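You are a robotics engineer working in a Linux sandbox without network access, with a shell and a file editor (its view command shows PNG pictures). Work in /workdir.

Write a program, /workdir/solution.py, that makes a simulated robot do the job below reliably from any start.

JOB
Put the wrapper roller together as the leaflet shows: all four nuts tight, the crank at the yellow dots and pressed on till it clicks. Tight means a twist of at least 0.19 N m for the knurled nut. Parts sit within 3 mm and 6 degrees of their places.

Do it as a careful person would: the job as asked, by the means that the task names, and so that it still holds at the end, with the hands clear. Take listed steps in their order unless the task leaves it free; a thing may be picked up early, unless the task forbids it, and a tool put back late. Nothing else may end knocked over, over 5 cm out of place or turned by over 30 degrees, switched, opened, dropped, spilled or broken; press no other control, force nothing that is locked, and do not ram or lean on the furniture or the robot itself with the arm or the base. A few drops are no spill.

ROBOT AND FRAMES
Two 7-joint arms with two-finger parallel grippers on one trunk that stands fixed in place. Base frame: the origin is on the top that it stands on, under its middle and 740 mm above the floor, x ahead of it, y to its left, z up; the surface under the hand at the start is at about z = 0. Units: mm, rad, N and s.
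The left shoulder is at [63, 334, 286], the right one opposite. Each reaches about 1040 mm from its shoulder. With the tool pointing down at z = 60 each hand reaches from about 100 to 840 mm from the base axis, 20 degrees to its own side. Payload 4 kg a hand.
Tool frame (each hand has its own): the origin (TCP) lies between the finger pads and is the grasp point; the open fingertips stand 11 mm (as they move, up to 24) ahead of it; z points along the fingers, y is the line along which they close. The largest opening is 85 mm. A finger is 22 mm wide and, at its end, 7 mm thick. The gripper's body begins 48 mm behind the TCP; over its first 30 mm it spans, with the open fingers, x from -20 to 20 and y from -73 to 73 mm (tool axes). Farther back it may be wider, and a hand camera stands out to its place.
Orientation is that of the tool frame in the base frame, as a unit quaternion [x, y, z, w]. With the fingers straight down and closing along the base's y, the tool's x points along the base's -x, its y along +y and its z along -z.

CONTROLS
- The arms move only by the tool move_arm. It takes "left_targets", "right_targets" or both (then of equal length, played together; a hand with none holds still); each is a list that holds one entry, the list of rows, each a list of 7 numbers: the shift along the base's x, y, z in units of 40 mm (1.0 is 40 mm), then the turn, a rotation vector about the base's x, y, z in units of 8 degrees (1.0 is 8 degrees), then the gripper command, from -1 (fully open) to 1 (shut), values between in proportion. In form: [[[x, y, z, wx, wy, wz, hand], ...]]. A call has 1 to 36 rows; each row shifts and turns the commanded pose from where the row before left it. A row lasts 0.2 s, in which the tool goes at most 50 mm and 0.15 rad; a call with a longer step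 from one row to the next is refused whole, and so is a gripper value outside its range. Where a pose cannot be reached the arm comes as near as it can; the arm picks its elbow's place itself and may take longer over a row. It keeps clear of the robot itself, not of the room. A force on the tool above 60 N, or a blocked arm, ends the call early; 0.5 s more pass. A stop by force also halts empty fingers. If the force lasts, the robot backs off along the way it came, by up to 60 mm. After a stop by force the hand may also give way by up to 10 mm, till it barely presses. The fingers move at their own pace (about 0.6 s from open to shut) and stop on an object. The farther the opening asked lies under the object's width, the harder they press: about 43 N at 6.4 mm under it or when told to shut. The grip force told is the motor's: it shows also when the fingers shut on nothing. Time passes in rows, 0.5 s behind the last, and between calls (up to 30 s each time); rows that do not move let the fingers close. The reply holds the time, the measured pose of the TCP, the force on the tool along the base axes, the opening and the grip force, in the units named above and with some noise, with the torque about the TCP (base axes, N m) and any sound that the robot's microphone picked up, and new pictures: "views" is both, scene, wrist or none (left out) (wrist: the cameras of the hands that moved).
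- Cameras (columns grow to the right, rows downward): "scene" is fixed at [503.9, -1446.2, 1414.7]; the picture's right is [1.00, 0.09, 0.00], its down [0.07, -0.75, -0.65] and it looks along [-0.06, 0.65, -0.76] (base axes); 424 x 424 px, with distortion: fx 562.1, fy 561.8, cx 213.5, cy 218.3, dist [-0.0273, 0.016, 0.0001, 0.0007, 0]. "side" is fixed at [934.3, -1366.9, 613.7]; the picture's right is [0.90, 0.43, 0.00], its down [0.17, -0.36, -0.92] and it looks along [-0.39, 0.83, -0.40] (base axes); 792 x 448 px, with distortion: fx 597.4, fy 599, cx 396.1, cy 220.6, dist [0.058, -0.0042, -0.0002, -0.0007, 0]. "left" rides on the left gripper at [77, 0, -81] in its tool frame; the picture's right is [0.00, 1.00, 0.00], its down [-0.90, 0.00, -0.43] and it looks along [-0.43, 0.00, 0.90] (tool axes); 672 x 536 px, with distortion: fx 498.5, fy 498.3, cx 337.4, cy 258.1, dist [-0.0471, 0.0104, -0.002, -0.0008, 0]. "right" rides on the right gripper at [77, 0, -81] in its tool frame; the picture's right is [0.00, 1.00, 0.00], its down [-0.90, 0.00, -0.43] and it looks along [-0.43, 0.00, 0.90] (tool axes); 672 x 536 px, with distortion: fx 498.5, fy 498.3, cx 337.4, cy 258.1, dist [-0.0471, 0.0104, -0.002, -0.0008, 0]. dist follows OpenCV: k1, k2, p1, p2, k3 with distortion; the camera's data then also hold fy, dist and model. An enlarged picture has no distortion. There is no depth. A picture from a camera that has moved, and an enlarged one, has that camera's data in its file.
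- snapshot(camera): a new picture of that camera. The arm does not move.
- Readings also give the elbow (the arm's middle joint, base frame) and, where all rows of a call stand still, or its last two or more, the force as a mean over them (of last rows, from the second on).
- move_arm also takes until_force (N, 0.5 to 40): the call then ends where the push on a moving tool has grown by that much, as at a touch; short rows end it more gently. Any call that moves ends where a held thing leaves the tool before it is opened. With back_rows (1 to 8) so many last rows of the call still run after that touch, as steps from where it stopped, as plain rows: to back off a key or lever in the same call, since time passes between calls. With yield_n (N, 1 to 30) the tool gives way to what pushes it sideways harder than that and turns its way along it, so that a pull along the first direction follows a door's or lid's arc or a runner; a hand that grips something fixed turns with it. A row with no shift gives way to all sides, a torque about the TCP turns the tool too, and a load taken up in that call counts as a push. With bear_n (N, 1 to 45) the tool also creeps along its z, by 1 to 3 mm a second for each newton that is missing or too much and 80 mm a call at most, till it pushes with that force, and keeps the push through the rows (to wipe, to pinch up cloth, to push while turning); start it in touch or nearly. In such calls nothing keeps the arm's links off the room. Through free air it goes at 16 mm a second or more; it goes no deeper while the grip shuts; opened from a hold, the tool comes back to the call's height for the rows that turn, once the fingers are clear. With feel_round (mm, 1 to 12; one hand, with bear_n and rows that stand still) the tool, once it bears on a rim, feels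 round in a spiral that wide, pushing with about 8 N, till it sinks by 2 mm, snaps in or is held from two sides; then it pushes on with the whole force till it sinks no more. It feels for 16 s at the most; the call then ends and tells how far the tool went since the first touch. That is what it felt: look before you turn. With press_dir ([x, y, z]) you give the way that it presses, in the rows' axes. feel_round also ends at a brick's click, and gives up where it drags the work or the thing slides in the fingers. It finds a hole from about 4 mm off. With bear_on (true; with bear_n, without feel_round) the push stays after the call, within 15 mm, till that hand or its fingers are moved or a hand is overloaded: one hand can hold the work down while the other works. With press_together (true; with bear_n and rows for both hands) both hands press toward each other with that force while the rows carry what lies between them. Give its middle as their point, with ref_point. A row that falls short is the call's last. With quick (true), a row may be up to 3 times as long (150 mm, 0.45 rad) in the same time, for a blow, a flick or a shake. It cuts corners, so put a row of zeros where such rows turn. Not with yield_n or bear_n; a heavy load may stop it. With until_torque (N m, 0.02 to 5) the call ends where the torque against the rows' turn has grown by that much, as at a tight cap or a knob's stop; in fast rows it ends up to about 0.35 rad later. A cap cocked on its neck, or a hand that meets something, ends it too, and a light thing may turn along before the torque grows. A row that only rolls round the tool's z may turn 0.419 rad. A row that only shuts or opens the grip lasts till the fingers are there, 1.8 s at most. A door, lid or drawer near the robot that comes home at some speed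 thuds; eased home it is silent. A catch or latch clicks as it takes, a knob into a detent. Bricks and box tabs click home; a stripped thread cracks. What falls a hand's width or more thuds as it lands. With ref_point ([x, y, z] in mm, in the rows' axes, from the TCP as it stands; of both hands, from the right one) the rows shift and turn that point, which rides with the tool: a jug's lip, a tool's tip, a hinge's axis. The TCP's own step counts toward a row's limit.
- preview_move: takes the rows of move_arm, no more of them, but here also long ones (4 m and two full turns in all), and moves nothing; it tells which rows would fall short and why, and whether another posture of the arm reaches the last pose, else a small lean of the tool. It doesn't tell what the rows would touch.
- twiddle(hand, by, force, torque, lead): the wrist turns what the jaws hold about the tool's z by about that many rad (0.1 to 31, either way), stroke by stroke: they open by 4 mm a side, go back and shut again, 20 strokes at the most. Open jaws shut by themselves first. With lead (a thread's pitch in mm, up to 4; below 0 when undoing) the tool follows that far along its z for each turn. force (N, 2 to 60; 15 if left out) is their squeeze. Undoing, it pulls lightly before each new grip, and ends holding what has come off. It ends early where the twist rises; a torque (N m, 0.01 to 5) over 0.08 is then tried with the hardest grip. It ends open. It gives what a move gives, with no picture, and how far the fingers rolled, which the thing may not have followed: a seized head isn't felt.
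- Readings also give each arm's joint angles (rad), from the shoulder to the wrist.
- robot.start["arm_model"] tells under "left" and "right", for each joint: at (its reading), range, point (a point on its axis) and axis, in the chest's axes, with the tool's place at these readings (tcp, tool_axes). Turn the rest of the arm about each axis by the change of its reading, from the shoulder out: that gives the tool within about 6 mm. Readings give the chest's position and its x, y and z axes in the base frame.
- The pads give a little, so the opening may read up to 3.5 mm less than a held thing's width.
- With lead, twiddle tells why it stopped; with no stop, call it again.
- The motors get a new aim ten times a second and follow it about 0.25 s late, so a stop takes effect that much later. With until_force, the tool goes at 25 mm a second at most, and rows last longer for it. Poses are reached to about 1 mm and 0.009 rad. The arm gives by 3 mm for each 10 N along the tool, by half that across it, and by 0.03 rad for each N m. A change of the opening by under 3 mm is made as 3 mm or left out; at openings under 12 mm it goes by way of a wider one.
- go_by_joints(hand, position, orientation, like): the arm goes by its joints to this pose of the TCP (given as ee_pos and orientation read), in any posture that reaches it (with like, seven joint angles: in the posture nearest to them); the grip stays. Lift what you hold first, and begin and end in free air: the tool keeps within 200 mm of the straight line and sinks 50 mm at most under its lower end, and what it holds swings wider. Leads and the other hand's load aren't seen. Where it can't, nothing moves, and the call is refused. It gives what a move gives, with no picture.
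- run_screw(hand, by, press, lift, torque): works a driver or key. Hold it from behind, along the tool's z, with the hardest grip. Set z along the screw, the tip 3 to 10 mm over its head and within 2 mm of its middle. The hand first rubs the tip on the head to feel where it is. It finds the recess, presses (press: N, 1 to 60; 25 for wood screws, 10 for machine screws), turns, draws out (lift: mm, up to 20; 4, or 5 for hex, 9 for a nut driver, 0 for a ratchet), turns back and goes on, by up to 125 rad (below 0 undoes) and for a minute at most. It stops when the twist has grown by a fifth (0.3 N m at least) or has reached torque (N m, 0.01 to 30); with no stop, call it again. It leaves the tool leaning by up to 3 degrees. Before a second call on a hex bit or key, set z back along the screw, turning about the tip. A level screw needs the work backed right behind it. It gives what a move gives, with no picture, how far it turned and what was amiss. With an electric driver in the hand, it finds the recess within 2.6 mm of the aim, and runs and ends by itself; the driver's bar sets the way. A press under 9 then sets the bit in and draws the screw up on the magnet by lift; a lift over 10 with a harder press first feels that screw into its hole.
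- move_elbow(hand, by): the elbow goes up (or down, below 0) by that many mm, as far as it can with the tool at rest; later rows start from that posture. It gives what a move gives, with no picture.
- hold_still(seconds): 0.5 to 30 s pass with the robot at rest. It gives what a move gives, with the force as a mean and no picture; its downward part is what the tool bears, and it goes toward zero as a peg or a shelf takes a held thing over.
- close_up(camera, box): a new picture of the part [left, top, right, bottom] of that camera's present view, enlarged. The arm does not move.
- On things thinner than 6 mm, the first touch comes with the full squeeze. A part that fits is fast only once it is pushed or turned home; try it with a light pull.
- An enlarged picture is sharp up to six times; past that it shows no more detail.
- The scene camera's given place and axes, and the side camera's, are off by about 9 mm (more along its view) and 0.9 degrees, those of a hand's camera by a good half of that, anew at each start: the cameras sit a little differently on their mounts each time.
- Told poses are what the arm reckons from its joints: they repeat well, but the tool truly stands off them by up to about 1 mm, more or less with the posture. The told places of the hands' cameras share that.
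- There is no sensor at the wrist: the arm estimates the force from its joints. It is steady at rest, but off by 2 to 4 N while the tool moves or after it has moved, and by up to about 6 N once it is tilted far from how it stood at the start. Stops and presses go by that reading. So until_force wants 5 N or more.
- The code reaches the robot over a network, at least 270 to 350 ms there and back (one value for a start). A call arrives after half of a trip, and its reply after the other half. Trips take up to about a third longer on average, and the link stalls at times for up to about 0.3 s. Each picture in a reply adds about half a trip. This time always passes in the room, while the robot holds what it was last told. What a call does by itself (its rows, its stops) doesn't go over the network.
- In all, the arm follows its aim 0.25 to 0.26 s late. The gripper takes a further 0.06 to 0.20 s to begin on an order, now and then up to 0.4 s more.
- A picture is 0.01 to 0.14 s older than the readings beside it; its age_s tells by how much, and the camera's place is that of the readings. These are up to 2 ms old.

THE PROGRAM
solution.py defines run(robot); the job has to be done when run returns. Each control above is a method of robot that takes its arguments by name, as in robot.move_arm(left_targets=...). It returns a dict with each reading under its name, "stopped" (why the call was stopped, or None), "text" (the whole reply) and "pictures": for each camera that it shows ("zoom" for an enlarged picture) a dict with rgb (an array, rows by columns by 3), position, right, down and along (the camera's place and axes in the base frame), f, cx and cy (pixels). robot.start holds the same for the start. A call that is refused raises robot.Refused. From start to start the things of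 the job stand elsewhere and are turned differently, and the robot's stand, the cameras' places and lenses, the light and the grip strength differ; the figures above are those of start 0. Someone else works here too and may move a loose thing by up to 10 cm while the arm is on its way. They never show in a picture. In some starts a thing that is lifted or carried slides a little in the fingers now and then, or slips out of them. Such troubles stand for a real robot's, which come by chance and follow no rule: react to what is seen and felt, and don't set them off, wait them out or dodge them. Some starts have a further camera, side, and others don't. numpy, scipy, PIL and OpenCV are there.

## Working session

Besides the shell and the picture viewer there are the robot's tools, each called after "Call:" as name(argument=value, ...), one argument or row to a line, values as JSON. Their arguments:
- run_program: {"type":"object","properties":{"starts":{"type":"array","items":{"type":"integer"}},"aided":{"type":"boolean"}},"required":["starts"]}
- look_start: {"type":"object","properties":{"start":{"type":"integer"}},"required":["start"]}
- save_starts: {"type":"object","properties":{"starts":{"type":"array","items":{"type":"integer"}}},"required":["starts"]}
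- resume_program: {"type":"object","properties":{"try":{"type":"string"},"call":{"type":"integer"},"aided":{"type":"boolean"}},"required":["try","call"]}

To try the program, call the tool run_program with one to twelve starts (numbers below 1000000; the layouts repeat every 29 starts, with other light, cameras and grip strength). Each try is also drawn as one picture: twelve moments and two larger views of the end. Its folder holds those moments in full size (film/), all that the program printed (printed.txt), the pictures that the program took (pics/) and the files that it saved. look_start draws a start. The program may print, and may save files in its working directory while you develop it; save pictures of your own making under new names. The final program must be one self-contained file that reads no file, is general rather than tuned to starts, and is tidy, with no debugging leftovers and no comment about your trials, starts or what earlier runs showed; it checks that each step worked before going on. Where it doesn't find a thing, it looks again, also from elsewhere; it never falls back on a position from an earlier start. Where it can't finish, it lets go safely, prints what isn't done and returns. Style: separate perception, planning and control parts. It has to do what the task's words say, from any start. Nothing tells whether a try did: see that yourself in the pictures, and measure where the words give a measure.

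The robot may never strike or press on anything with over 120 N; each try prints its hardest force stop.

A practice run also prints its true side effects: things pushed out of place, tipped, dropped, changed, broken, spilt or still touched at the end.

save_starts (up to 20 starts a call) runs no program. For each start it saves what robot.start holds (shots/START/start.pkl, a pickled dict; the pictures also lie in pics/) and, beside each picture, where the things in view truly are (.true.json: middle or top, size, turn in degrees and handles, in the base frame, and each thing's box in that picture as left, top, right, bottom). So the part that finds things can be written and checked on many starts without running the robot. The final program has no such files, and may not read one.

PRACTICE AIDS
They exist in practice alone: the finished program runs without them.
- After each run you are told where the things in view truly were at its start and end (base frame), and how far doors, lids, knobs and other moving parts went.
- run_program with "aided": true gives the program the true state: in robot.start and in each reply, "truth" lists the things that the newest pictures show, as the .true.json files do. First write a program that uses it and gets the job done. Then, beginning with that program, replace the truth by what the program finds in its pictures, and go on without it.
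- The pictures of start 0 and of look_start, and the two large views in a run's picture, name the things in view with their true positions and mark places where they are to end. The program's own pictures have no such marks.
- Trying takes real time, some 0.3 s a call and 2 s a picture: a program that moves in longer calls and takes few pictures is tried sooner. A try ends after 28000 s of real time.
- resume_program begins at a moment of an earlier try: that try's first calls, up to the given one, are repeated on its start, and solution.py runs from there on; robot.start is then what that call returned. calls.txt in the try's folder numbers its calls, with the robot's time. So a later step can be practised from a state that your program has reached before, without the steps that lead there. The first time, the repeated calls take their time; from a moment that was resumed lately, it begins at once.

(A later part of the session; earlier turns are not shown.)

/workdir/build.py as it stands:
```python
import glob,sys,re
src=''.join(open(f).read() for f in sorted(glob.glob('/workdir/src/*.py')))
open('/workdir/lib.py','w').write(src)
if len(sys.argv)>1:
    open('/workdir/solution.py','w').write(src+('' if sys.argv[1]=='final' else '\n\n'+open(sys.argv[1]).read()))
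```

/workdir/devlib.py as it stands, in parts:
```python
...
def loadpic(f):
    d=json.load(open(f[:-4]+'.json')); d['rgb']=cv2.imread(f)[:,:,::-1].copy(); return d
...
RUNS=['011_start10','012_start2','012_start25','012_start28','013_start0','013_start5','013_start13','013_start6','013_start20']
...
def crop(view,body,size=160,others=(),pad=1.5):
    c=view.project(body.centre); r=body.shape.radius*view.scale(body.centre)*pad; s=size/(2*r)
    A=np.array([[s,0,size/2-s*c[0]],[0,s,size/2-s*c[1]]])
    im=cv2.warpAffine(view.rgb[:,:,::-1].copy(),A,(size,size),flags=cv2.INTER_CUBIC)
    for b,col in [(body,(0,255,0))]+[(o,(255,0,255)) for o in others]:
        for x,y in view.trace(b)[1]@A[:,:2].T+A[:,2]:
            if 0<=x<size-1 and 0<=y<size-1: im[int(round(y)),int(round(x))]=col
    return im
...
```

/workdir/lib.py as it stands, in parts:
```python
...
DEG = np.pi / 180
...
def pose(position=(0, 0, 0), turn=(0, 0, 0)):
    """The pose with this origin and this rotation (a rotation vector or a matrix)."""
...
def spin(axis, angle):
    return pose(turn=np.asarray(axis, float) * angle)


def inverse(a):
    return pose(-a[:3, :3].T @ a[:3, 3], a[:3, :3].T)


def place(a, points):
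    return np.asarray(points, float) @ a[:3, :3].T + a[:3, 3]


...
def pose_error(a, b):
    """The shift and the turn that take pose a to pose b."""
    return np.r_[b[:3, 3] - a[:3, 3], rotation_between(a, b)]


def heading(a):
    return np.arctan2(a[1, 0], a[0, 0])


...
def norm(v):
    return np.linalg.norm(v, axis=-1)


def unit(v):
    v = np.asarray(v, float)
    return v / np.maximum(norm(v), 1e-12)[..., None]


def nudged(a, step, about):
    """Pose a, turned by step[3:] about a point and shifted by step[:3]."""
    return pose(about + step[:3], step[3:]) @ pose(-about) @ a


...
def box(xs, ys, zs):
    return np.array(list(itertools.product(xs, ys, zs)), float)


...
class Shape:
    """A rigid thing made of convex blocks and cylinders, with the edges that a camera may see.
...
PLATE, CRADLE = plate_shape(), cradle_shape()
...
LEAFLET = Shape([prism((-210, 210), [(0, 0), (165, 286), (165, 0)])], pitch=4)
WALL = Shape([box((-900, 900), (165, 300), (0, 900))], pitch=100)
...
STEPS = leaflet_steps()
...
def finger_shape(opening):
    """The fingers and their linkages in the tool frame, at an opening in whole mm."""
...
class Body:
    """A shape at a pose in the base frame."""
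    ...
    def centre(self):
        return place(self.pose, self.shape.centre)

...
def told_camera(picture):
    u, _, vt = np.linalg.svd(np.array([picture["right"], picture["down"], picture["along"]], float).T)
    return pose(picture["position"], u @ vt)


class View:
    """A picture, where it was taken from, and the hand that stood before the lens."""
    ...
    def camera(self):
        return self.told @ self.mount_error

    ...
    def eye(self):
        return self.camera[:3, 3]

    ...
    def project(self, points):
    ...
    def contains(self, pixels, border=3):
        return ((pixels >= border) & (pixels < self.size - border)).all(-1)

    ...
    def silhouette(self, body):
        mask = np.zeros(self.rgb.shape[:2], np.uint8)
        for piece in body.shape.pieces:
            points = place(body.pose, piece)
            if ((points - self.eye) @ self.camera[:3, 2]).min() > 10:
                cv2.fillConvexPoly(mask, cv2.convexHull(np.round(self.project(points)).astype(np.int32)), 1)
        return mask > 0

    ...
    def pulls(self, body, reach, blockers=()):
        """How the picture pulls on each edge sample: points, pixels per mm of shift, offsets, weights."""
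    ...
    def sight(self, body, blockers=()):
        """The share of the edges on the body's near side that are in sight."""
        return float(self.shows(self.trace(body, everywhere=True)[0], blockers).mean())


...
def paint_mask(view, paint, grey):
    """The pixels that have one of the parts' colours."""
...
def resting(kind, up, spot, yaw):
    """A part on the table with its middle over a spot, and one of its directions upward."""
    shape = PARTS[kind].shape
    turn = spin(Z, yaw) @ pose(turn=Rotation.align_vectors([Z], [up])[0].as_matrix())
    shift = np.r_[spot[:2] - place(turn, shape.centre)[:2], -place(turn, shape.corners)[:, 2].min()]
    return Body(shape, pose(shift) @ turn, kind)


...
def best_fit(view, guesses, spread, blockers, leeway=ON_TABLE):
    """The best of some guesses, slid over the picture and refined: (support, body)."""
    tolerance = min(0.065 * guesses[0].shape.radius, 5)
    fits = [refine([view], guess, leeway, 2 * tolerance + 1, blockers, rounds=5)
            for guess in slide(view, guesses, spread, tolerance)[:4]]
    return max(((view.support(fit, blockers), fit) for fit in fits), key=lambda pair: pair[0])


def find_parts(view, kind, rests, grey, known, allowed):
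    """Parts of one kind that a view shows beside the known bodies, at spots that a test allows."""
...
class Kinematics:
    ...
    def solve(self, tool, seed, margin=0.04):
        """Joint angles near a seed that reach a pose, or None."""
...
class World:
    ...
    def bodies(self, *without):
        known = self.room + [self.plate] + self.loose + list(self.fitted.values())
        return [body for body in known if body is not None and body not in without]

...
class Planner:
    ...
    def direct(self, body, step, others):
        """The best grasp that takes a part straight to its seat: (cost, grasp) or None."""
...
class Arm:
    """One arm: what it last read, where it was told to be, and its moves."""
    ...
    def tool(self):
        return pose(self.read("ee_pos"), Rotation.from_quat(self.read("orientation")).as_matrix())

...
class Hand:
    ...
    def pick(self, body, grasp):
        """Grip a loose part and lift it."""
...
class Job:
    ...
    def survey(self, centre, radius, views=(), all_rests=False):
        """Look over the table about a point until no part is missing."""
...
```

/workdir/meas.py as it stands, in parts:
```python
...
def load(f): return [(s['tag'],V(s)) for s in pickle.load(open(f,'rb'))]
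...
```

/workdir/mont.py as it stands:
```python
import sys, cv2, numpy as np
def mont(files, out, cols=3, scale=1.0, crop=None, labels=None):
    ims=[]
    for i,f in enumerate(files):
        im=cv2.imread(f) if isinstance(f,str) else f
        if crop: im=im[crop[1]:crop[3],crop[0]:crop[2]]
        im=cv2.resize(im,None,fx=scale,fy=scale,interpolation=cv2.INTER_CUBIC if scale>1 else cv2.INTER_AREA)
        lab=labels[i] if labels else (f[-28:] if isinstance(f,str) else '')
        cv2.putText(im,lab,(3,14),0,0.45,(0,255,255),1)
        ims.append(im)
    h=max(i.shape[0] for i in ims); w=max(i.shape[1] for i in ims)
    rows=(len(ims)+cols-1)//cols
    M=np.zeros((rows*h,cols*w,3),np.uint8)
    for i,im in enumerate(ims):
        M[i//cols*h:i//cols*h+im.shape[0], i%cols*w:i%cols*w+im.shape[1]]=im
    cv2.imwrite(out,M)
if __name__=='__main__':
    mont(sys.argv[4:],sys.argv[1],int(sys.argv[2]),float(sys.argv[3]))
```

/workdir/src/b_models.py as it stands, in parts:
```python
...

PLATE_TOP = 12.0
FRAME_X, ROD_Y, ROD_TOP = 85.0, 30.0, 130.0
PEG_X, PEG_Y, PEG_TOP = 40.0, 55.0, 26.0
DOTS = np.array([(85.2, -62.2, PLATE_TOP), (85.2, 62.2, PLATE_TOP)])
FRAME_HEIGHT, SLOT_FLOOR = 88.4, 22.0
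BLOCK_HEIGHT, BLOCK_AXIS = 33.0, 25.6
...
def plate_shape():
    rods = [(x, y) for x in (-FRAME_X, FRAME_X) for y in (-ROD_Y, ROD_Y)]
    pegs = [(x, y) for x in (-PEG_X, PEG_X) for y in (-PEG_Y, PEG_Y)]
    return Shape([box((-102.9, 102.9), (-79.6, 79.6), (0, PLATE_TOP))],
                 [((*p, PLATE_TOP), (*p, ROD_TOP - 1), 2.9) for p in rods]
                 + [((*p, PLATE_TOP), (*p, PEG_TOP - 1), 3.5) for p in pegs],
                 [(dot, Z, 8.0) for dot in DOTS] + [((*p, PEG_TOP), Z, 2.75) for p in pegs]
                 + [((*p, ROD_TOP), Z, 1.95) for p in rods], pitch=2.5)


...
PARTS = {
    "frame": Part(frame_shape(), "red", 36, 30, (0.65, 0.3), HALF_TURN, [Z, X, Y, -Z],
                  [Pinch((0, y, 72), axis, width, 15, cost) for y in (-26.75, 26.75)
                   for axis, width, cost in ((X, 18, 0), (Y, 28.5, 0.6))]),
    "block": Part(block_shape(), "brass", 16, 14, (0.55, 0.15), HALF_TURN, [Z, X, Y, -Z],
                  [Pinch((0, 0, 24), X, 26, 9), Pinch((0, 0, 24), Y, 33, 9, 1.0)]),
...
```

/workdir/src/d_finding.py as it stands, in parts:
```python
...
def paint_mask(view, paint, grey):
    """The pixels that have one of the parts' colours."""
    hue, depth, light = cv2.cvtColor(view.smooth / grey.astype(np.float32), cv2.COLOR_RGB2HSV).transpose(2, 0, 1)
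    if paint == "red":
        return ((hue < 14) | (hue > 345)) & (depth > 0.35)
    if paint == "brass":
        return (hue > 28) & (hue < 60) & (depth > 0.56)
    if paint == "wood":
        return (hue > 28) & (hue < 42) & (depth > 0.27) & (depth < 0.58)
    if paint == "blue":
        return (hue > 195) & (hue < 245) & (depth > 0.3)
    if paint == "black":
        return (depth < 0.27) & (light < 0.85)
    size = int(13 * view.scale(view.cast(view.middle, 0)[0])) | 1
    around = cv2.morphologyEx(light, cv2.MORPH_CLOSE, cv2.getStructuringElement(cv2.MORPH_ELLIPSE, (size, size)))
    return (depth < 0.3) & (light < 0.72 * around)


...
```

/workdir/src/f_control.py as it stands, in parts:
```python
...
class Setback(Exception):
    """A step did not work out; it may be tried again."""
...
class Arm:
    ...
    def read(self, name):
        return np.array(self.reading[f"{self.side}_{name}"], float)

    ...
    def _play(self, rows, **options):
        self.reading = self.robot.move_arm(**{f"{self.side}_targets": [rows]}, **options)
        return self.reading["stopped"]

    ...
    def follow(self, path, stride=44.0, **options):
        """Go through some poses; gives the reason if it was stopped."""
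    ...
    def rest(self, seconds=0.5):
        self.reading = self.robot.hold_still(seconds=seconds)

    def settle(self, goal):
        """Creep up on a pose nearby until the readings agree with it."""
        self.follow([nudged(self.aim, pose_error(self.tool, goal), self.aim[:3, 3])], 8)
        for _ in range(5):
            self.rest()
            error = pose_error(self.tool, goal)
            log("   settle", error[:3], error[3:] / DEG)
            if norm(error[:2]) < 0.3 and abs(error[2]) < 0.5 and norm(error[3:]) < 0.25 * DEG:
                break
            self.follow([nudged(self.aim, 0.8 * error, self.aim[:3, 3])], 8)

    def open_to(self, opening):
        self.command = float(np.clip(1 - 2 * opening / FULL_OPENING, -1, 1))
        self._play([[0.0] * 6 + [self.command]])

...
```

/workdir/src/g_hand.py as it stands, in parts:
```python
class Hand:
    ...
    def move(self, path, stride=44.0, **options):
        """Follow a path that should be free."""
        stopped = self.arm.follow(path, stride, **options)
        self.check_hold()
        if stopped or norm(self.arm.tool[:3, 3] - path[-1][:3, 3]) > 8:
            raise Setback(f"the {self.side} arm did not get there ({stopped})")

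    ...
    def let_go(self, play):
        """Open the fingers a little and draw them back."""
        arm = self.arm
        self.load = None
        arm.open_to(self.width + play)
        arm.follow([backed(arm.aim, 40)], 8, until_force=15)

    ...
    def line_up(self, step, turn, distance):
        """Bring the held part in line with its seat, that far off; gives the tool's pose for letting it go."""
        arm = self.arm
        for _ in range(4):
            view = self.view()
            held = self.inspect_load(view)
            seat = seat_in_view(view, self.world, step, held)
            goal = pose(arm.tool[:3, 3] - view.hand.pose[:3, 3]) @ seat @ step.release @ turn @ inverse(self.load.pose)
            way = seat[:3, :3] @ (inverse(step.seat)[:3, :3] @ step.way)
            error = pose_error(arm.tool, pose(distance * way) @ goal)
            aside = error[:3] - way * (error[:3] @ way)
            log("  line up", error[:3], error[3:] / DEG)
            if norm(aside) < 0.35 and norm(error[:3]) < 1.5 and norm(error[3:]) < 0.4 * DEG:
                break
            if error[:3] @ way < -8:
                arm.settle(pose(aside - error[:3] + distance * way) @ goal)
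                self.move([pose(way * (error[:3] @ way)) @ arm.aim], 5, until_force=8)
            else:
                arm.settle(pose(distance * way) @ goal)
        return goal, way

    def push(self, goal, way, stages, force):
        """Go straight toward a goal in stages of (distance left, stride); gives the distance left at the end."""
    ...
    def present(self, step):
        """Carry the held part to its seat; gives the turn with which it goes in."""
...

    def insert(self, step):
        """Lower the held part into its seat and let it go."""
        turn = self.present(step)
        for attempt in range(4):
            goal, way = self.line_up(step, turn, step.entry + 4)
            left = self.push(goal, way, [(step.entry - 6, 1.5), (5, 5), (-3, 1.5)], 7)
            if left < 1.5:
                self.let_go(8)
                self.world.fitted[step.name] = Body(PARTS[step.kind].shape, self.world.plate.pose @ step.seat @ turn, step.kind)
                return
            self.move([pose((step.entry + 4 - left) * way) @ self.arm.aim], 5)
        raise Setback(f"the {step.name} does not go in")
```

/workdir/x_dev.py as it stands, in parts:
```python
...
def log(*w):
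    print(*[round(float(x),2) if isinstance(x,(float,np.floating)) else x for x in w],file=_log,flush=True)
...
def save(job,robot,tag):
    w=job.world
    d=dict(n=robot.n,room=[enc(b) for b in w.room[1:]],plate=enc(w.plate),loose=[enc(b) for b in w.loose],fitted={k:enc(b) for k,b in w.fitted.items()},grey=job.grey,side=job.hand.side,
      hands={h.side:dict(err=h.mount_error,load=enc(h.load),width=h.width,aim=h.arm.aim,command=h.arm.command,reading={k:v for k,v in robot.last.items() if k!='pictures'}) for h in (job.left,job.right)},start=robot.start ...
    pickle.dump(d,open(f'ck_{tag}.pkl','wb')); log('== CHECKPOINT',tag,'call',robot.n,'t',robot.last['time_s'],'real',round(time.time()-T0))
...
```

```bash
cd /workdir
cat > t5.py <<'EOF'
import sys
from devlib import *
import lib
names=['top','bot','hx','hy','dotx','doty','rodx','rody','rodtop','pegx','pegy','pegtop','pegr','rodr']
p=np.array([14,1,102.9,79.6,85.2,62.2,85,30,129.5,40,55,27,3.5,2.9])
def shape(p):
    top,bot,hx,hy,dx,dy,rx,ry,rt,px,py,pt,pr,rr=p
    rods=[(x,y) for x in(-rx,rx) for y in(-ry,ry)]; pegs=[(x,y) for x in(-px,px) for y in(-py,py)]
    return Shape([box((-hx,hx),(-hy,hy),(bot,top))],[((*q,top),(*q,114.5),rr) for q in rods]+[((*q,114.5),(*q,rt-1),2.7) for q in rods]+[((*q,top),(*q,pt-1),pr) for q in pegs],
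      [((dx,y,top),Z,8.0) for y in(-dy,dy)]+[((*q,pt),Z,2.75) for q in pegs]+[((*q,rt),Z,1.95) for q in rods],pitch=2.5)
def basis(L,p):
    top,bot,hx,hy,dx,dy,rx,ry,rt,px,py,pt,pr,rr=p
    B=np.zeros((len(L),3,len(p))); x,y,z=L.T; sx,sy=np.sign(x),np.sign(y)
    rod=np.hypot(abs(x)-rx,abs(y)-ry)<4; peg=np.hypot(abs(x)-px,abs(y)-py)<4.5; dot=(np.hypot(x-dx,abs(y)-dy)<8.5)&~rod; pl=~(rod|peg|dot)
    B[(pl|dot)&(abs(z-top)<.01),2,0]=1; B[pl&(abs(z-bot)<.01),2,1]=1
    m=pl&(abs(abs(x)-hx)<.01); B[m,0,2]=sx[m]; m=pl&(abs(abs(y)-hy)<.01); B[m,1,3]=sy[m]
    B[dot,0,4]=1; B[dot,1,5]=sy[dot]; B[rod,0,6]=sx[rod]; B[rod,1,7]=sy[rod]; B[rod&(z>rt-.1),2,8]=1
    B[peg,0,9]=sx[peg]; B[peg,1,10]=sy[peg]; B[peg&(z>pt-.1),2,11]=1
    m=peg&(z<pt-.1); B[m,:2,12]=unit(np.c_[x-sx*px,y-sy*py][m]); m=rod&(z<114); B[m,:2,13]=unit(np.c_[x-sx*rx,y-sy*ry][m])
    return B
data=[]
for r in RUNS:
    d,vs,plate=survey(r); vs=[v for v in vs if v.sight(plate)>0.8][:7]; data.append([vs,plate.pose.copy(),d['err'].copy()])
n=len(p)
for it,reach in enumerate([5,4,3,3,2.5,2,2,2]):
    S=shape(p); N=n+10*len(data); M=np.eye(N)*1e-2; V=np.zeros(N)
    for k,(vs,P,E) in enumerate(data):
        b=Body(S,P); idx=np.r_[np.arange(n),n+10*k+np.arange(10)]
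        M[idx[n+8],idx[n+8]]+=8/0.5**2; V[idx[n+8]]-=8/0.5**2*P[2,3]
        for v in vs:
            v.mount_error=E
            pts,g,o,w=v.pulls(b,reach); A=v.camera[:3,:3]
            rows=np.c_[np.einsum('ni,nij->nj',g@P[:3,:3],basis(place(inverse(P),pts),p)),-g@A,-np.cross(pts-v.eye,g)@A,g,np.cross(pts-P[:3,3],g)[:,2]]
            w=w/(1+(o/(0.4*reach))**2)
            M[np.ix_(idx,idx)]+=rows.T@(rows*w[:,None]); V[idx]+=rows.T@(o*w)
    s=np.linalg.solve(M,V); p=p+s[:n]
    for k,D in enumerate(data):
        t=s[n+10*k:n+10*k+10]; D[2]=D[2]@pose(t[:3],t[3:6]); D[1]=pose(t[6:9])@D[1]@spin(Z,t[9])
    print(dict(zip(names,p.round(2).tolist())),np.array([D[1][2,3] for D in data]))
for D in data: print(place(spin(Z,45*DEG),D[1][:3,3]),heading(D[1])/DEG,len(D[0]))
EOF
export OMP_NUM_THREADS=1 OPENBLAS_NUM_THREADS=1; time python3 t5.py
```

```text
{'top': 13.78, 'bot': 2.18, 'hx': 102.68, 'hy': 79.5, 'dotx': 84.98, 'doty': 62.06, 'rodx': 84.84, 'rody': 29.96, 'rodtop': 130.01, 'pegx': 39.95, 'pegy': 54.93, 'pegtop': 26.13, 'pegr': 3.53, 'rodr': 2.82} [-0.39 -0.14  0.85  0.23 -0.    0.22 -0.11 -0.1  -0.57]
{'top': 13.72, 'bot': 2.24, 'hx': 102.66, 'hy': 79.53, 'dotx': 84.98, 'doty': 62.08, 'rodx': 84.85, 'rody': 29.97, 'rodtop': 129.99, 'pegx': 39.96, 'pegy': 54.92, 'pegtop': 26.08, 'pegr': 3.8, 'rodr': 2.82} [-0.45 -0.15  0.94  0.22  0.04  0.22 -0.13 -0.04 -0.66]
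{'top': 13.74, 'bot': 2.2, 'hx': 102.64, 'hy': 79.55, 'dotx': 84.98, 'doty': 62.08, 'rodx': 84.87, 'rody': 29.98, 'rodtop': 129.93, 'pegx': 39.97, 'pegy': 54.93, 'pegtop': 26.11, 'pegr': 4.01, 'rodr': 2.83} [-0.46 -0.13  0.94  0.21  0.07  0.22 -0.14 -0.03 -0.7 ]
{'top': 13.76, 'bot': 2.14, 'hx': 102.62, 'hy': 79.56, 'dotx': 84.99, 'doty': 62.08, 'rodx': 84.88, 'rody': 29.98, 'rodtop': 129.92, 'pegx': 39.97, 'pegy': 54.94, 'pegtop': 26.11, 'pegr': 4.1, 'rodr': 2.84} [-0.46 -0.11  0.96  0.21  0.08  0.23 -0.15 -0.04 -0.72]
{'top': 13.77, 'bot': 2.07, 'hx': 102.6, 'hy': 79.56, 'dotx': 84.99, 'doty': 62.08, 'rodx': 84.88, 'rody': 29.98, 'rodtop': 129.9, 'pegx': 39.97, 'pegy': 54.94, 'pegtop': 26.1, 'pegr': 4.16, 'rodr': 2.84} [-0.45 -0.09  0.94  0.21  0.08  0.23 -0.16 -0.04 -0.71]
{'top': 13.79, 'bot': 2.01, 'hx': 102.57, 'hy': 79.57, 'dotx': 84.98, 'doty': 62.08, 'rodx': 84.88, 'rody': 29.98, 'rodtop': 129.89, 'pegx': 39.97, 'pegy': 54.94, 'pegtop': 26.11, 'pegr': 4.21, 'rodr': 2.84} [-0.43 -0.07  0.9   0.21  0.07  0.22 -0.18 -0.03 -0.69]
{'top': 13.83, 'bot': 1.93, 'hx': 102.54, 'hy': 79.56, 'dotx': 84.98, 'doty': 62.07, 'rodx': 84.88, 'rody': 29.98, 'rodtop': 129.88, 'pegx': 39.97, 'pegy': 54.94, 'pegtop': 26.11, 'pegr': 4.23, 'rodr': 2.84} [-0.43 -0.06  0.89  0.23  0.06  0.24 -0.19 -0.04 -0.7 ]
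{'top': 13.86, 'bot': 1.84, 'hx': 102.51, 'hy': 79.56, 'dotx': 84.98, 'doty': 62.07, 'rodx': 84.88, 'rody': 29.98, 'rodtop': 129.88, 'pegx': 39.97, 'pegy': 54.94, 'pegtop': 26.11, 'pegr': 4.25, 'rodr': 2.84} [-0.43 -0.05  0.88  0.23  0.06  0.25 -0.2  -0.05 -0.7 ]
[525.15 -20.4   -0.43] -45.07356080718283 7
[525.41 -19.19  -0.05] -45.06672553171279 7
[324.37  80.05   0.88] -45.240315329739175 7
[374.43  29.8    0.23] -45.21253180470137 7
[475.62  79.94   0.06] -45.05864710890428 7
[425.37  80.27   0.25] -45.132300047307595 7
[424.57  80.15  -0.2 ] -45.020598064576575 7
[425.6   79.81  -0.05] -45.0462704584165 7
[425.22  80.96  -0.7 ] -44.97547253925745 7
real	0m4.675s
user	0m3.857s
sys	0m0.762s
```

```bash
cd /workdir && python3 - <<'EOF'
import re
def sub(f,a,b):
    s=open(f).read(); assert s.count(a)==1,(f,a,s.count(a)); open(f,'w').write(s.replace(a,b))
f='src/b_models.py'
sub(f,'PLATE_TOP = 12.0','PLATE_TOP = 14.0')
sub(f,'(85.2, -62.2, PLATE_TOP), (85.2, 62.2, PLATE_TOP)','(FRAME_X, -62, PLATE_TOP), (FRAME_X, 62, PLATE_TOP)')
sub(f,'88.4, 22.0','88.5, 22.0')
sub(f,'box((-102.9, 102.9), (-79.6, 79.6), (0, PLATE_TOP))','box((-102.6, 102.6), (-79.6, 79.6), (2, PLATE_TOP))')
sub(f,'(*p, PEG_TOP - 1), 3.5)','(*p, PEG_TOP - 1), 4.1)')
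sub(f,'((*p, PEG_TOP), Z, 2.75)','((*p, PEG_TOP), Z, 3.0)')
f='src/f_control.py'
sub(f,'''    def open_to(self''','''    def feel(self, way, width, force=8):
        """Bear on a rim and feel round for the opening."""
        self._play([[0.0] * 6 + [self.command]] * 2, bear_n=force, feel_round=width, press_dir=way.tolist())
        log("   feel", self.reading["stopped"])
        self.rest()
        self.aim = self.tool

    def open_to(self''')
sub(f,'''        for _ in range(5):
            self.rest()
            error = pose_error(self.tool, goal)
            log("   settle", error[:3], error[3:] / DEG)
            if norm(error[:2]) < 0.3 and abs(error[2]) < 0.5 and norm(error[3:]) < 0.25 * DEG:
                break
            self.follow([nudged(self.aim, 0.8 * error, self.aim[:3, 3])], 8)''','''        for _ in range(3):
            error = pose_error(self.tool, goal)
            if norm(error[:2]) < 0.45 and abs(error[2]) < 0.7 and norm(error[3:]) < 0.4 * DEG:
                break
            self.follow([nudged(self.aim, 0.7 * error, self.aim[:3, 3])] * 3, 8)''')
sub(f,'self.follow([nudged(self.aim, pose_error(self.tool, goal), self.aim[:3, 3])], 8)','self.follow([nudged(self.aim, pose_error(self.tool, goal), self.aim[:3, 3])] * 3, 8)')
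f='src/g_hand.py'
sub(f,'''        for _ in range(4):
            view = self.view()
            held''','''        for _ in range(3):
            view = self.view()
            held''')
sub(f,'if norm(aside) < 0.35 and norm(error[:3]) < 1.5 and norm(error[3:]) < 0.4 * DEG:','if norm(aside) < 0.6 and norm(error[:3]) < 2 and norm(error[3:]) < 0.6 * DEG:')
s=open(f).read(); i=s.index('    def insert(self')
s=s[:i]+'''    def feed(self, goal, way, entry):
        """Push the held part along its guides, feeling round where it catches; gives the distance left."""
        stages = [(max(entry - 20, 5), 2), (5, 5), (-3, 1.5)]
        left = self.push(goal, way, stages, 7)
        for _ in range(3):
            if left < 2:
                break
            self.arm.feel(way, 3)
            before, left = left, self.push(goal, way, stages, 7)
            if before - left < 1.5:
                break
        return left

    def insert(self, step):
        """Lower the held part into its seat and let it go."""
        turn = self.present(step)
        for attempt in range(3):
            goal, way = self.line_up(step, turn, step.entry + 4)
            left = self.feed(goal, way, step.entry)
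            if left < 2:
                self.let_go(8)
                self.world.fitted[step.name] = Body(PARTS[step.kind].shape, self.world.plate.pose @ step.seat @ turn, step.kind)
                return
            self.move([pose((step.entry + 4 - left) * way) @ self.arm.aim], 5)
        raise Setback(f"the {step.name} does not go in")
'''
open(f,'w').write(s)
EOF
echo '{"steps":10}' > cfg.json; python3 build.py x_dev.py
```

```text
(no output)
```

Call:
run_program(
  starts=[10],
)

```text
start 10: the program ran to its end; ended at 493 s after 273 calls; force stops 0; side effects: none; picture: runs/017_start10/film.png
truly, at the start (base frame, mm): side frame middle [229.0, -301.0, 44.0], turned -40.0 degrees; bridge bar middle [54.0, -429.0, 6.0], turned -35.0 degrees; bearing block middle [320.0, -210.0, 17.0], turned 151.0 degrees; bearing block middle [219.0, -142.0, 17.0], turned -30.0 degrees; dough ramp middle [196.0, -488.0, 29.0], turned 100.0 degrees; side frame middle [389.0, -537.0, 44.0], turned -46.0 degrees; bridge bar middle [525.0, -577.0, 6.0], turned 35.0 degrees; bearing block middle [611.0, -420.0, 17.0], turned 77.0 degrees; bearing block middle [355.0, -729.0, 17.0], turned -9.0 degrees; dough ramp middle [527.0, -486.0, 29.0], turned -37.0 degrees; drive roller middle [449.0, -298.0, 29.0], turned 44.0 degrees; pressure roller middle [492.0, -242.0, 29.0], turned 44.0 degrees; knurled nut middle [231.0, -214.0, 7.0], turned 115.0 degrees; knurled nut middle [505.0, -623.0, 7.0], turned -29.0 degrees; knurled nut middle [599.0, -612.0, 7.0], turned -148.0 degrees; crank middle [720.0, -491.0, 10.0], turned 36.0 degrees
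truly, at the end (base frame, mm): side frame middle [418.0, -445.0, 58.0], turned 135.0 degrees; bridge bar middle [54.0, -429.0, 6.0], turned -35.0 degrees; bearing block middle [418.0, -445.0, 53.0], turned -45.0 degrees; bearing block middle [298.0, -325.0, 86.0], turned -45.0 degrees; dough ramp middle [196.0, -488.0, 29.0], turned 100.0 degrees; side frame middle [298.0, -325.0, 58.0], turned -45.0 degrees; bridge bar middle [525.0, -577.0, 6.0], turned 35.0 degrees; bearing block middle [298.0, -325.0, 53.0], turned 135.0 degrees; bearing block middle [355.0, -729.0, 17.0], turned -9.0 degrees; dough ramp middle [527.0, -486.0, 29.0], turned -37.0 degrees; drive roller middle [362.0, -390.0, 62.0], turned 44.0 degrees; pressure roller middle [492.0, -242.0, 29.0], turned 44.0 degrees; knurled nut middle [170.0, -247.0, 7.0], turned 67.0 degrees; knurled nut middle [231.0, -214.0, 7.0], turned 115.0 degrees; knurled nut middle [505.0, -623.0, 7.0], turned -29.0 degrees; knurled nut middle [599.0, -612.0, 7.0], turned -148.0 degrees
FAILED Setback('no block can be gripped')
```

```bash
cd /workdir; grep -v '^survey' runs/017_start10/log.txt | sed 's/(right hand).*//' 
```

```text
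calibrated [ 6.22 -0.95 -1.92] [0.88 0.85 0.82 0.85 0.89 0.79] [ 356.8  -385.72   -0.33]
== CHECKPOINT 0 call 84 t 180.2 real 80
STEP plain frame
  pick frame [ 388.86 -537.99   44.25] off [ 0.08 -0.51 -0.  ] -0.08 support 0.86 lean 0
  gap 18.0 25.5 [ 0.4 -2.6  2.1]
  load [-0.15  0.1   0.52] [-0.05  0.13 -0.11] 0.92 18.0
   plate [ 0.11  0.05 -0.11] [ 0.03 -0.01  0.07] 0.85
  line up [-0.88  0.58 -3.62] [-0.45 -0.06 -0.11]
  load [0.04 0.02 0.03] [-0.01  0.03 -0.  ] 0.92 18.0
   plate [0.   0.21 0.18] [ 0.03 -0.02  0.04] 0.87
  line up [ 0.62  0.31 -0.2 ] [ 0.02  0.29 -0.15]
  load [ 0.02 -0.01 -0.01] [0.01 0.01 0.01] 0.9 18.0
   plate [0.24 0.08 0.08] [ 0.03 -0.02  0.03] 0.87
  line up [ 0.28 -0.4  -0.13] [ 0.1   0.07 -0.15]
   stopped stopped in row 5 
  pushed [-0.42 -0.06  0.03] [-0.1  -0.07  0.15] [-0.6  0.2 -1.4] [-0.06 -0.27 -0.01]
== CHECKPOINT 1 call 121 t 240.6 real 104
STEP dotted frame
  pick frame [ 229.19 -301.06   44.25] off [ 0.25 -0.5  -0.  ] -0.1 support 0.87 lean 10
  gap 18.0 25.4 [ 1.  -0.3  0.9]
  load [-0.44  0.14  0.58] [-0.14  0.08 -0.17] 0.9 18.0
   plate [ 0.2   0.07 -0.03] [-0.05 -0.02  0.07] 0.77
  line up [ 0.54  0.34 -8.01] [ 0.21  0.16 -0.23]
  load [0.03 0.14 0.05] [-0.07  0.06 -0.13] 0.89 18.0
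   plate [-0.06  0.27 -0.12] [-0.05  0.01  0.06] 0.83
  line up [-0.06  0.25 -0.21] [-0.23 -0.1   0.1 ]
   stopped stopped in row 6 
  pushed [0.58 0.45 0.51] [ 0.23  0.1  -0.1 ] [0.8 1.2 0.2] [-0.47  0.17  0.03]
== CHECKPOINT 2 call 149 t 288.5 real 125
STEP lower plain block
  pick block [ 610.66 -421.21   16.5 ] off [-0.3  -0.32 -0.  ] 0.17 support 0.81 lean 0
  gap 26.0 26.8 [ 1.1 -0.6  0.3]
  load [-0.84 -0.09  0.63] [ 0.04 -0.33  0.1 ] 0.83 26.0
   guide [ 0.32  0.64 -0.05] [-0.02  0.04 -0.04] 0.77
   plate [-0.25 -0.09 -0.56] [ 0.02 -0.    0.05] 0.79
  line up [  1.76   0.61 -35.58] [ 0.49 -0.28  0.08]
  load [ 0.22 -0.   -0.05] [ 0.04  0.3  -0.02] 0.85 26.0
   guide [ 0.26  0.68 -0.04] [-0.07  0.04 -0.18] 0.84
   plate [-0.01  0.05 -0.49] [ 0.01 -0.02  0.09] 0.7
  line up [-0.4   0.01 -0.26] [-0.13 -0.13  0.11]
   stopped stopped in row 6 
  pushed [0.68 0.18 0.46] [ 0.13  0.13 -0.11] [-0.2 -0.9  2.5] [ 0.06 -0.03  0.07]
== CHECKPOINT 3 call 178 t 337.5 real 151
STEP lower dotted block
  pick block [ 319.66 -210.49   16.5 ] off [-0.39 -0.98 -0.  ] 1.26 support 0.75 lean 0
  gap 26.0 27.2 [-2.5  0.5  1. ]
  load [-0.53 -0.04  0.67] [0.03 0.02 0.1 ] 0.85 26.0
   guide [ 0.16  1.16 -0.01] [ 0.02  0.02 -0.2 ] 0.87
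   plate [-0.69 -0.4   0.42] [-0.08 -0.02  0.05] 0.89
  line up [  0.63   0.13 -35.19] [-0.06 -0.27 -0.39]
  load [ 0.08  0.02 -0.06] [ 0.01 -0.01 -0.03] 0.86 26.0
   guide [ 0.08  1.22 -0.09] [ 0.15 -0.03 -0.23] 0.76
   plate [-0.75 -0.42  0.52] [-0.07 -0.    0.05] 0.82
  line up [ 0.06 -1.13  0.34] [-0.05 -0.24  0.19]
  load [ 0.12 -0.03  0.07] [0.04 0.23 0.04] 0.83 26.0
   guide [ 0.1   1.2  -0.09] [ 0.13 -0.07 -0.23] 0.76
   plate [-0.61 -0.53  0.51] [-0.08 -0.01  0.03] 0.8
  line up [ 0.15  0.18 -0.44] [ 0.1  -0.02  0.06]
   stopped stopped in row 6 
  pushed [-0.36  0.22 -0.06] [-0.1   0.02 -0.06] [-0.1 -1.4  2.1] [ 0.1  -0.18  0.1 ]
== CHECKPOINT 4 call 213 t 395.0 real 183
STEP drive roller
  pick drive roller [ 448.13 -298.32   28.67] off [-0.19 -0.32 -0.  ] 0.16 support 0.6 lean 0
  gap 31.9 25.2 [ 1.5 -1.   3.3]
  load [ 0.8  -0.02 -0.23] [-0.    1.35 -0.04] 0.77 31.9
   guide [-0.  0.  0.] [0.02 0.   0.03] 0.0
   guide [ 0.17  0.87 -0.  ] [0.02 0.02 0.06] 0.75
   plate [-0.02 -0.07  0.02] [0.02 0.   0.03] 0.79
  line up [  0.89   0.97 -69.08] [ 1.22  1.23 -0.13]
  load [-0.89 -0.17  0.19] [ 0.   -2.01 -0.11] 0.71 31.9
   guide [ 0. -0. -0.] [0.   0.02 0.04] 0.0
   guide [0.48 0.74 0.02] [ 0.01  0.02 -0.16] 0.87
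   plate [-0.19 -0.11 -0.4 ] [0.   0.02 0.04] 0.83
  line up [ 0.41 -0.51 -1.29] [-1.22 -1.37 -0.24]
  load [-0.17 -0.04  0.18] [ 0.   -0.37 -0.07] 0.68 31.9
   guide [ 0. -0.  0.] [0.03 0.03 0.04] 0.0
   guide [ 0.28  0.73 -0.  ] [ 0.04  0.02 -0.14] 0.9
   plate [ 0.    0.04 -0.67] [0.03 0.03 0.04] 0.81
  line up [-0.32 -0.25  0.25] [-0.47 -0.42  0.05]
   stopped stopped in row 6 
  pushed [ 0.54 -0.66  0.55] [ 0.02  0.24 -0.05] [ 1.   0.6 -1.9] [-0.12 -0.05 -0.07]
== CHECKPOINT 5 call 244 t 445.3 real 205
STEP upper plain block
  pick block [ 219.34 -142.19   16.5 ] off [ 0.03 -1.49 -0.  ] 2.44 support 0.81 lean 10
  gap 26.0 25.4 [ 0.7 -1.4  0.8]
  load [-0.02 -0.08  0.57] [0.07 0.57 0.16] 0.8 26.0
   guide [0.25 0.08 0.01] [ 0.02 -0.05 -0.16] 0.74
   plate [ 0.05  0.53 -0.27] [ 0.06 -0.03  0.05] 0.79
  line up [  1.61   0.87 -35.49] [-0.6   0.45 -0.01]
  load [ 0.21  0.07 -0.18] [-0.07  0.11  0.08] 0.88 26.0
   guide [ 0.17  0.29 -0.06] [ 0.07 -0.06 -0.26] 0.81
   plate [ 0.17  0.49 -0.01] [ 0.06 -0.04  0.11] 0.73
  line up [-0.3   0.12 -0.38] [0.12 0.   0.1 ]
   stopped stopped in row 6 
  pushed [ 0.67 -0.26  0.48] [-0.12 -0.   -0.1 ] [-0.8 -0.8  1.1] [ 0.04 -0.16 -0.12]
== CHECKPOINT 6 call 273 t 492.6 real 228
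STEP upper dotted block
Traceback (most recent call last):
  File "solution.py", line 1627, in run
    log('STEP',step.name); job.do(step); save(job,robot,str(i+1))
                           ~~~~~~^^^^^^
  File "solution.py", line 1578, in do
    self.attempt(step)
    ~~~~~~~~~~~~^^^^^^
  File "solution.py", line 1568, in attempt
    raise Setback(f"no {step.kind} can be gripped")
<run_path>.Setback: no block can be gripped
```

```bash
cd /workdir && grep '^survey' runs/017_start10/log.txt | tr '\n' ';'; cat > t6.py <<'EOF'
import sys
from devlib import *
import lib
run=sys.argv[1]; P=np.array(eval(sys.argv[2]),float); kind=sys.argv[3]
d=pickle.load(open(f'runs/{run}/ck_0.pkl','rb')); err=d['hands']['right']['err']
SH={'plate':PLATE,'cradle':CRADLE,'leaflet':LEAFLET,'wall':WALL,**{k:p.shape for k,p in PARTS.items()}}
known=[Body(SH[k],p,k) for k,p in d['room']+[d['plate']]+d['loose']]
print([(b.kind,b.centre.round()) for b in known if b.kind==kind])
mount=inverse(Arm(type('R',(),{'start':d['start']}),'right').tool)@told_camera(d['start']['pictures']['right'])
ims=[]
for f in sorted(glob.glob(f'runs/{run}/pics/*_right.png'))[1:int(sys.argv[4]) if len(sys.argv)>4 else 25]:
    pic=loadpic(f); v=View(pic,err,Body(finger_shape(85),told_camera(pic)@inverse(mount)))
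    px=v.project(P)
    if v.contains(px):
        up=PARTS[kind].rests[0]
        s,b=best_fit(v,[resting(kind,up,P,y) for y in np.arange(0,2*np.pi,7.5*DEG)],PARTS[kind].spread,known)
        m=paint_mask(v,PARTS[kind].paint,d['grey'])
        print(f,px,round(s,2),b.centre,'sight',v.sight(b,known),'paint',m[v.silhouette(b)].mean(),len(find_parts(v,kind,[up],d['grey'],known,lambda p:True)))
        ims.append(crop(v,b,240))
cv2.imwrite('v/m.png',np.hstack(ims))
EOF
export OMP_NUM_THREADS=1; python3 t6.py 017_start10 '(355,-729,17)' block
```

```text
survey 529 ['block', 'crank'];survey 396 ['block', 'crank'];survey 305 ['block', 'crank'];survey 196 ['block'];survey 140 ['block'];survey 73 ['block'];survey 42 ['block'];survey 22 ['block'];survey 15 ['block'];survey 7 ['block'];survey 5 ['block'];survey 4 ['block'];survey 2 ['block'];survey 1 ['block'];survey 0 ['block'];[('block', array([ 219., -141.,   16.])), ('block', array([ 611., -421.,   16.])), ('block', array([ 320., -210.,   16.]))]
runs/017_start10/pics/049_right.png [443.1  251.56] 0.76 [ 354.59 -729.08   16.5 ] sight 1.0 paint 0.08684034736138944 0
runs/017_start10/pics/111_right.png [514.15 505.98] 0.06 [ 360.6  -731.75   16.5 ] sight 0.3311546840958606 paint 0.0 0
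```

View /workdir/v/m.png

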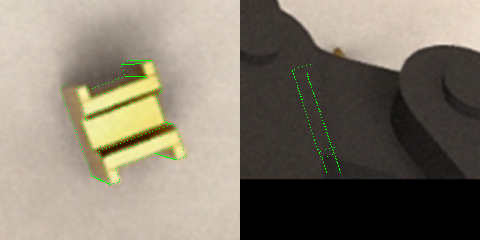

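```bash
cd /workdir && cat > t7.py <<'EOF'
from devlib import *
d=pickle.load(open('runs/017_start10/ck_0.pkl','rb')); pic=loadpic('runs/017_start10/pics/049_right.png')
v=View(pic,d['hands']['right']['err'],None); b=resting('block',Z,np.array([354.6,-729,0]),-9*DEG)
h=cv2.cvtColor(v.smooth/d['grey'].astype(np.float32),cv2.COLOR_RGB2HSV)[v.silhouette(b)]
print(d['grey'],np.percentile(h,[5,20,35,50,65,80,95],axis=0).T)
EOF
python3 t7.py; cat t3.py
```

```text
[118. 112. 108.] [[33.71 38.8  47.93 53.85 58.26 62.29 66.2 ]
 [ 0.19  0.28  0.32  0.35  0.39  0.43  0.66]
 [ 0.81  1.27  1.4   1.7   1.94  2.05  2.1 ]]
from devlib import *
D=pickle.load(open('det0.pkl','rb'))+pickle.load(open('det1.pkl','rb'))
img=np.full((640,960,3),255,np.uint8)
for n,k in enumerate(('frame','ramp','block','bar','nut','crank')):
    ox,oy=n%3*320+10,n//3*320+10
    for g in range(11): cv2.line(img,(ox+g*30,oy),(ox+g*30,oy+300),(225,)*3); cv2.line(img,(ox,oy+g*30),(ox+300,oy+g*30),(225,)*3)
    cv2.putText(img,k,(ox,oy+14),0,.5,(0,0,0))
    for d in D:
        if d['kind']!=k: continue
        good=d['e'] is not None and norm(d['e'][0])<3 and abs(d['e'][1])<3
        c=(0,160,0) if good else (255,100,0) if d['e'] is not None else (0,0,255)
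        cv2.circle(img,(int(ox+300*d['sup']),int(oy+300*d['paint'])),2,c,-1 if d['share']>.7 else 1)
cv2.imwrite('v/a.png',img)
```

```bash
cd /workdir && cat > ed.py <<'EOF'
def sub(f,a,b):
    f='/workdir/src/'+f; s=open(f).read(); assert s.count(a)==1,(f,a,s.count(a)); open(f,'w').write(s.replace(a,b))
def cut(f,a,b,new):
    f='/workdir/src/'+f; s=open(f).read(); assert s.count(a)==1,(f,a,s.count(a)); i=s.index(a); j=s.index(b,i+1) if b else len(s); open(f,'w').write(s[:i]+new+s[j:])
EOF
python3 - <<'EOF'
from ed import *
sub('d_finding.py','return (hue > 28) & (hue < 60) & (depth > 0.56)','return (hue > 28) & (hue < 72) & ((depth > 0.56) | (hue > 46) & (depth > 0.24) & (light > 1.2))')
sub('h_job.py','''            try:
                self.attempt(step)''','''            try:
                if not any(body.kind == step.kind for body in self.world.loose):
                    self.survey(self.world.plate.centre * (1, 1, 0), 620)
                self.attempt(step)''')
EOF
echo '{"steps":10,"resume":"017_start10/ck_6.pkl"}' > cfg.json; python3 build.py x_dev.py; cat > lg.sh <<'EOF'
#!/bin/bash
# lg.sh RUN : short log
f=$(ls -d /workdir/runs/$1*/ | head -1)log.txt
grep -v '^survey' $f | sed 's/(right hand).*//; s/(left hand).*//' | grep -v "${2:-zzzz}" | cut -c1-220
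EOF
chmod +x lg.sh
```

```text
(no output)
```

Call:
resume_program(
  try="017_start10",
  call=273,
)

```text
start 10: the program ran to its end; ended at 843 s after 195 calls; force stops 0; side effects: none; picture: runs/018_start10/film.png
truly, at the start (base frame, mm): side frame middle [229.0, -301.0, 44.0], turned -40.0 degrees; bridge bar middle [54.0, -429.0, 6.0], turned -35.0 degrees; bearing block middle [320.0, -210.0, 17.0], turned 151.0 degrees; bearing block middle [219.0, -142.0, 17.0], turned -30.0 degrees; dough ramp middle [196.0, -488.0, 29.0], turned 100.0 degrees; side frame middle [389.0, -537.0, 44.0], turned -46.0 degrees; bridge bar middle [525.0, -577.0, 6.0], turned 35.0 degrees; bearing block middle [611.0, -420.0, 17.0], turned 77.0 degrees; bearing block middle [355.0, -729.0, 17.0], turned -9.0 degrees; dough ramp middle [527.0, -486.0, 29.0], turned -37.0 degrees; drive roller middle [449.0, -298.0, 29.0], turned 44.0 degrees; pressure roller middle [492.0, -242.0, 29.0], turned 44.0 degrees; knurled nut middle [231.0, -214.0, 7.0], turned 115.0 degrees; knurled nut middle [505.0, -623.0, 7.0], turned -29.0 degrees; knurled nut middle [599.0, -612.0, 7.0], turned -148.0 degrees; crank middle [720.0, -491.0, 10.0], turned 36.0 degrees
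truly, at the end (base frame, mm): side frame middle [418.0, -445.0, 58.0], turned 135.0 degrees; bridge bar middle [418.0, -445.0, 109.0], turned 135.0 degrees; bearing block middle [418.0, -445.0, 53.0], turned -45.0 degrees; bearing block middle [298.0, -325.0, 86.0], turned -45.0 degrees; dough ramp middle [196.0, -488.0, 29.0], turned 100.0 degrees; side frame middle [298.0, -325.0, 58.0], turned -45.0 degrees; bridge bar middle [298.0, -325.0, 109.0], turned 135.0 degrees; bearing block middle [298.0, -325.0, 53.0], turned 135.0 degrees; bearing block middle [418.0, -445.0, 86.0], turned -45.0 degrees; dough ramp middle [527.0, -486.0, 29.0], turned -37.0 degrees; drive roller middle [362.0, -390.0, 62.0], turned 45.0 degrees; pressure roller middle [355.0, -381.0, 95.0], turned 45.0 degrees; knurled nut middle [231.0, -214.0, 7.0], turned 115.0 degrees; knurled nut middle [505.0, -623.0, 7.0], turned -29.0 degrees; knurled nut middle [599.0, -612.0, 7.0], turned -148.0 degrees; crank middle [720.0, -491.0, 10.0], turned 36.0 degrees
```

```bash
cd /workdir; ./lg.sh 018 'plate \[\|stopped stopped'
```

```text
STEP upper dotted block
   preview right hand would fall short: row 2, 3, 4, 5, 6 (row 2: joint 1 at its end (1 is at the shoulder); short by 12.0 mm and 0.017 rad; another posture of the arm reaches the last pose)
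   preview right hand would fall short: row 2, 3, 4, 5, 6 (row 2: joint 1 at its end (1 is at the shoulder); short by 12.0 mm and 0.017 rad; another posture of the arm reaches the last pose)
   preview right hand would fall short: row 2, 3, 4, 5, 6 (row 2: joint 1 at its end (1 is at the shoulder); short by 12.0 mm and 0.017 rad; another posture of the arm reaches the last pose)
   preview right hand would fall short: row 3, 4, 5, 6, 7, 8, 10, 11 (row 3: joint 1 at its end (1 is at the shoulder); short by 42.0 mm and 0.367 rad; another posture of the arm reaches the last pose)
   repose True
   preview right hand would fall short: row 3, 4, 5, 6, 7 (row 3: joint 1 at its end (1 is at the shoulder); short by 64.0 mm and 0.0 rad; another posture of the arm reaches the last pose)
   preview right hand would fall short: row 3, 4, 5, 6, 7 (row 3: joint 1 at its end (1 is at the shoulder); short by 64.0 mm and 0.0 rad; another posture of the arm reaches the last pose)
   preview right hand would fall short: row 3, 4, 5, 6, 7 (row 3: joint 1 at its end (1 is at the shoulder); short by 64.0 mm and 0.0 rad; another posture of the arm reaches the last pose)
   preview right hand would fall short: row 4, 5, 6, 7, 8, 9, 10, 11, 12 (row 4: joint 1 at its end (1 is at the shoulder); short by 17.0 mm and 0.227 rad; another posture of the arm reaches the last pose)
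   repose True
  pick block [ 353.9  -729.64   16.5 ] off [-0.64 -0.03 -0.  ] -0.15 support 0.74 lean 0
  gap 26.0 26.6 [ 0.5 -1.   1.4]
  load [-0.01 -0.06  0.01] [0.04 0.57 0.17] 0.79 26.0
   guide [0.3  0.03 0.02] [ 0.02 -0.01 -0.19] 0.74
  line up [  1.    -1.22 -37.32] [ 0.25 -0.86  0.03]
  load [ 0.45  0.04 -0.18] [ 0.01  0.48 -0.08] 0.8 26.0
   guide [ 0.12  1.15 -0.04] [ 0.02 -0.08  0.09] 0.84
  line up [0.02 0.05 1.29] [ 0.17 -0.43 -0.13]
  pushed [ 0.27 -0.28  0.21] [-0.23  0.28  0.13] [-0.2 -2.   2.9] [ 0.18 -0.09  0.04]
== CHECKPOINT 7 call 348 t 610.8 real 266
STEP pressure roller
  pick pressure roller [ 491.77 -242.82   28.67] off [-0.5  -0.99  0.  ] 0.18 support 0.61 lean 0
  gap 31.6 24.9 [ 1.2 -2.6  0.3]
  load [ 0.67  0.01 -1.24] [-0.   -0.46  0.17] 0.85 31.6
   guide [-0.  0.  0.] [0.01 0.01 0.03] 0.0
   guide [0.83 1.09 0.01] [ 0.01  0.04 -0.02] 0.97
  line up [  1.47   0.39 -38.03] [-0.11 -0.41  0.33]
  load [-0.04 -0.07  0.23] [0. 0. 0.] 0.84 31.6
   guide [-0.  0.  0.] [0.01 0.02 0.01] 0.0
   guide [0.35 1.07 0.01] [ 0.01  0.03 -0.71] 0.61
  line up [-0.19 -0.07  0.71] [ 0.02  0.18 -0.2 ]
  pushed [0.5  0.16 1.49] [0.26 0.2  0.2 ] [ 0.5 -2.3 -2. ] [ 0.25 -0.06  0.06]
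== CHECKPOINT 8 call 378 t 660.0 real 288
STEP plain bar
  pick bar [ 523.9  -578.08    6.  ] off [-0.39 -0.3  -0.  ] -0.06 support 0.91 lean 9
  gap 18.0 25.6 [-1.5 -2.5  0.2]
  load [ 0.01 -0.01  0.42] [-0.07 -0.51  0.13] 0.96 18.0
  line up [ 0.86  0.65 -8.37] [ 0.15 -0.23  0.5 ]
  load [ 0.03  0.03 -0.07] [-0.09  0.1   0.06] 0.93 18.0
  line up [0.69 0.8  0.07] [0.35 0.24 0.05]
  load [-0.02  0.02  0.08] [-0.09 -0.08  0.03] 0.95 18.0
  line up [-0.73 -0.15  0.06] [-0.11 -0.12  0.12]
  pushed [ 0.23  0.24 12.14] [ 0.11  0.12 -0.12] [-1.9 -1.   1.5] [ 0.02 -0.36 -0.06]
   feel None
  pushed [0.23 0.24 0.04] [ 0.01  0.07 -0.11] [ 1.8 -2.2  2.1] [0.17 0.13 0.05]
== CHECKPOINT 9 call 420 t 744.1 real 331
STEP dotted bar
  pick bar [  53.6  -428.55    6.  ] off [ 0.39 -0.05 -0.  ] 0.23 support 0.97 lean 32
MOVED the bar is not where it was
  pick bar [  44.7  -482.81    6.  ] off [-0.7  -0.34 -0.  ] 0.2 support 0.98 lean 20
  gap 18.0 26.4 [ 1.4 -2.3  3. ]
  load [-0.77 -0.1   0.74] [ 0.03 -0.08  0.08] 0.94 18.0
  line up [ 0.93  0.59 -7.05] [-0.13 -0.22 -0.  ]
  load [-0.39 -0.06  0.41] [ 0.02 -0.1   0.  ] 0.93 18.0
  line up [ 0.42 -0.05  0.29] [0.19 0.05 0.04]
  pushed [-0.74 -0.53 11.41] [-0.24  0.06 -0.05] [-0.9 -2.2  2. ] [ 0.25 -0.15 -0.17]
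   feel None
  pushed [-1.14 -0.23 -1.09] [-0.28  0.16 -0.05] [-2.1 -1.7  3.7] [ 0.22 -0.23  0.06]
== CHECKPOINT 10 call 468 t 842.5 real 379
```

```bash
cd /workdir && cat > e1.py <<'EOF'
step=STEPS[10]; world=job.world; hand=job.hand; arm=hand.arm
plans=[(*p,b) for b in world.loose if b.kind=='nut' for p in [hand.planner.direct(b,step,world.bodies(b))] if p]
log([(p[0],p[2].centre) for p in plans])
_,grasp,body=min(plans,key=lambda p:p[0])
hand.pick(body,grasp); turn=hand.present(step)
goal,way=hand.line_up(step,turn,step.entry+4)
P=lambda: place(inverse(world.plate.pose),(arm.tool@hand.load.pose)[:3,3])
log('call',robot.n,P(),arm.read('joint angles'))
hand.push(goal,way,[(-3,1.0)],5)
log(P()); hand.view(); save(job,robot,'n')
for k in range(4):
    t=robot.last['time_s']
    arm.reading=robot.twiddle(hand='right',by=12,force=15,torque=0.3,lead=1.0)
    log(P(),robot.last['time_s']-t,arm.reading['stopped'],arm.gap,arm.read('joint angles'),arm.read('wrist_force'),arm.read('torque'),{k:v for k,v in arm.reading.items() if not k.startswith(('left','right','chest','text','pict'))})
    if k==0: log(arm.reading['text'])
    robot.snapshot(camera='right')
    if arm.reading['stopped']: break
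EOF
echo '{"steps":10,"resume":"018_start10/ck_10.pkl","extra":"e1.py"}' > cfg.json; python3 build.py x_dev.py
```

```text
(no output)
```

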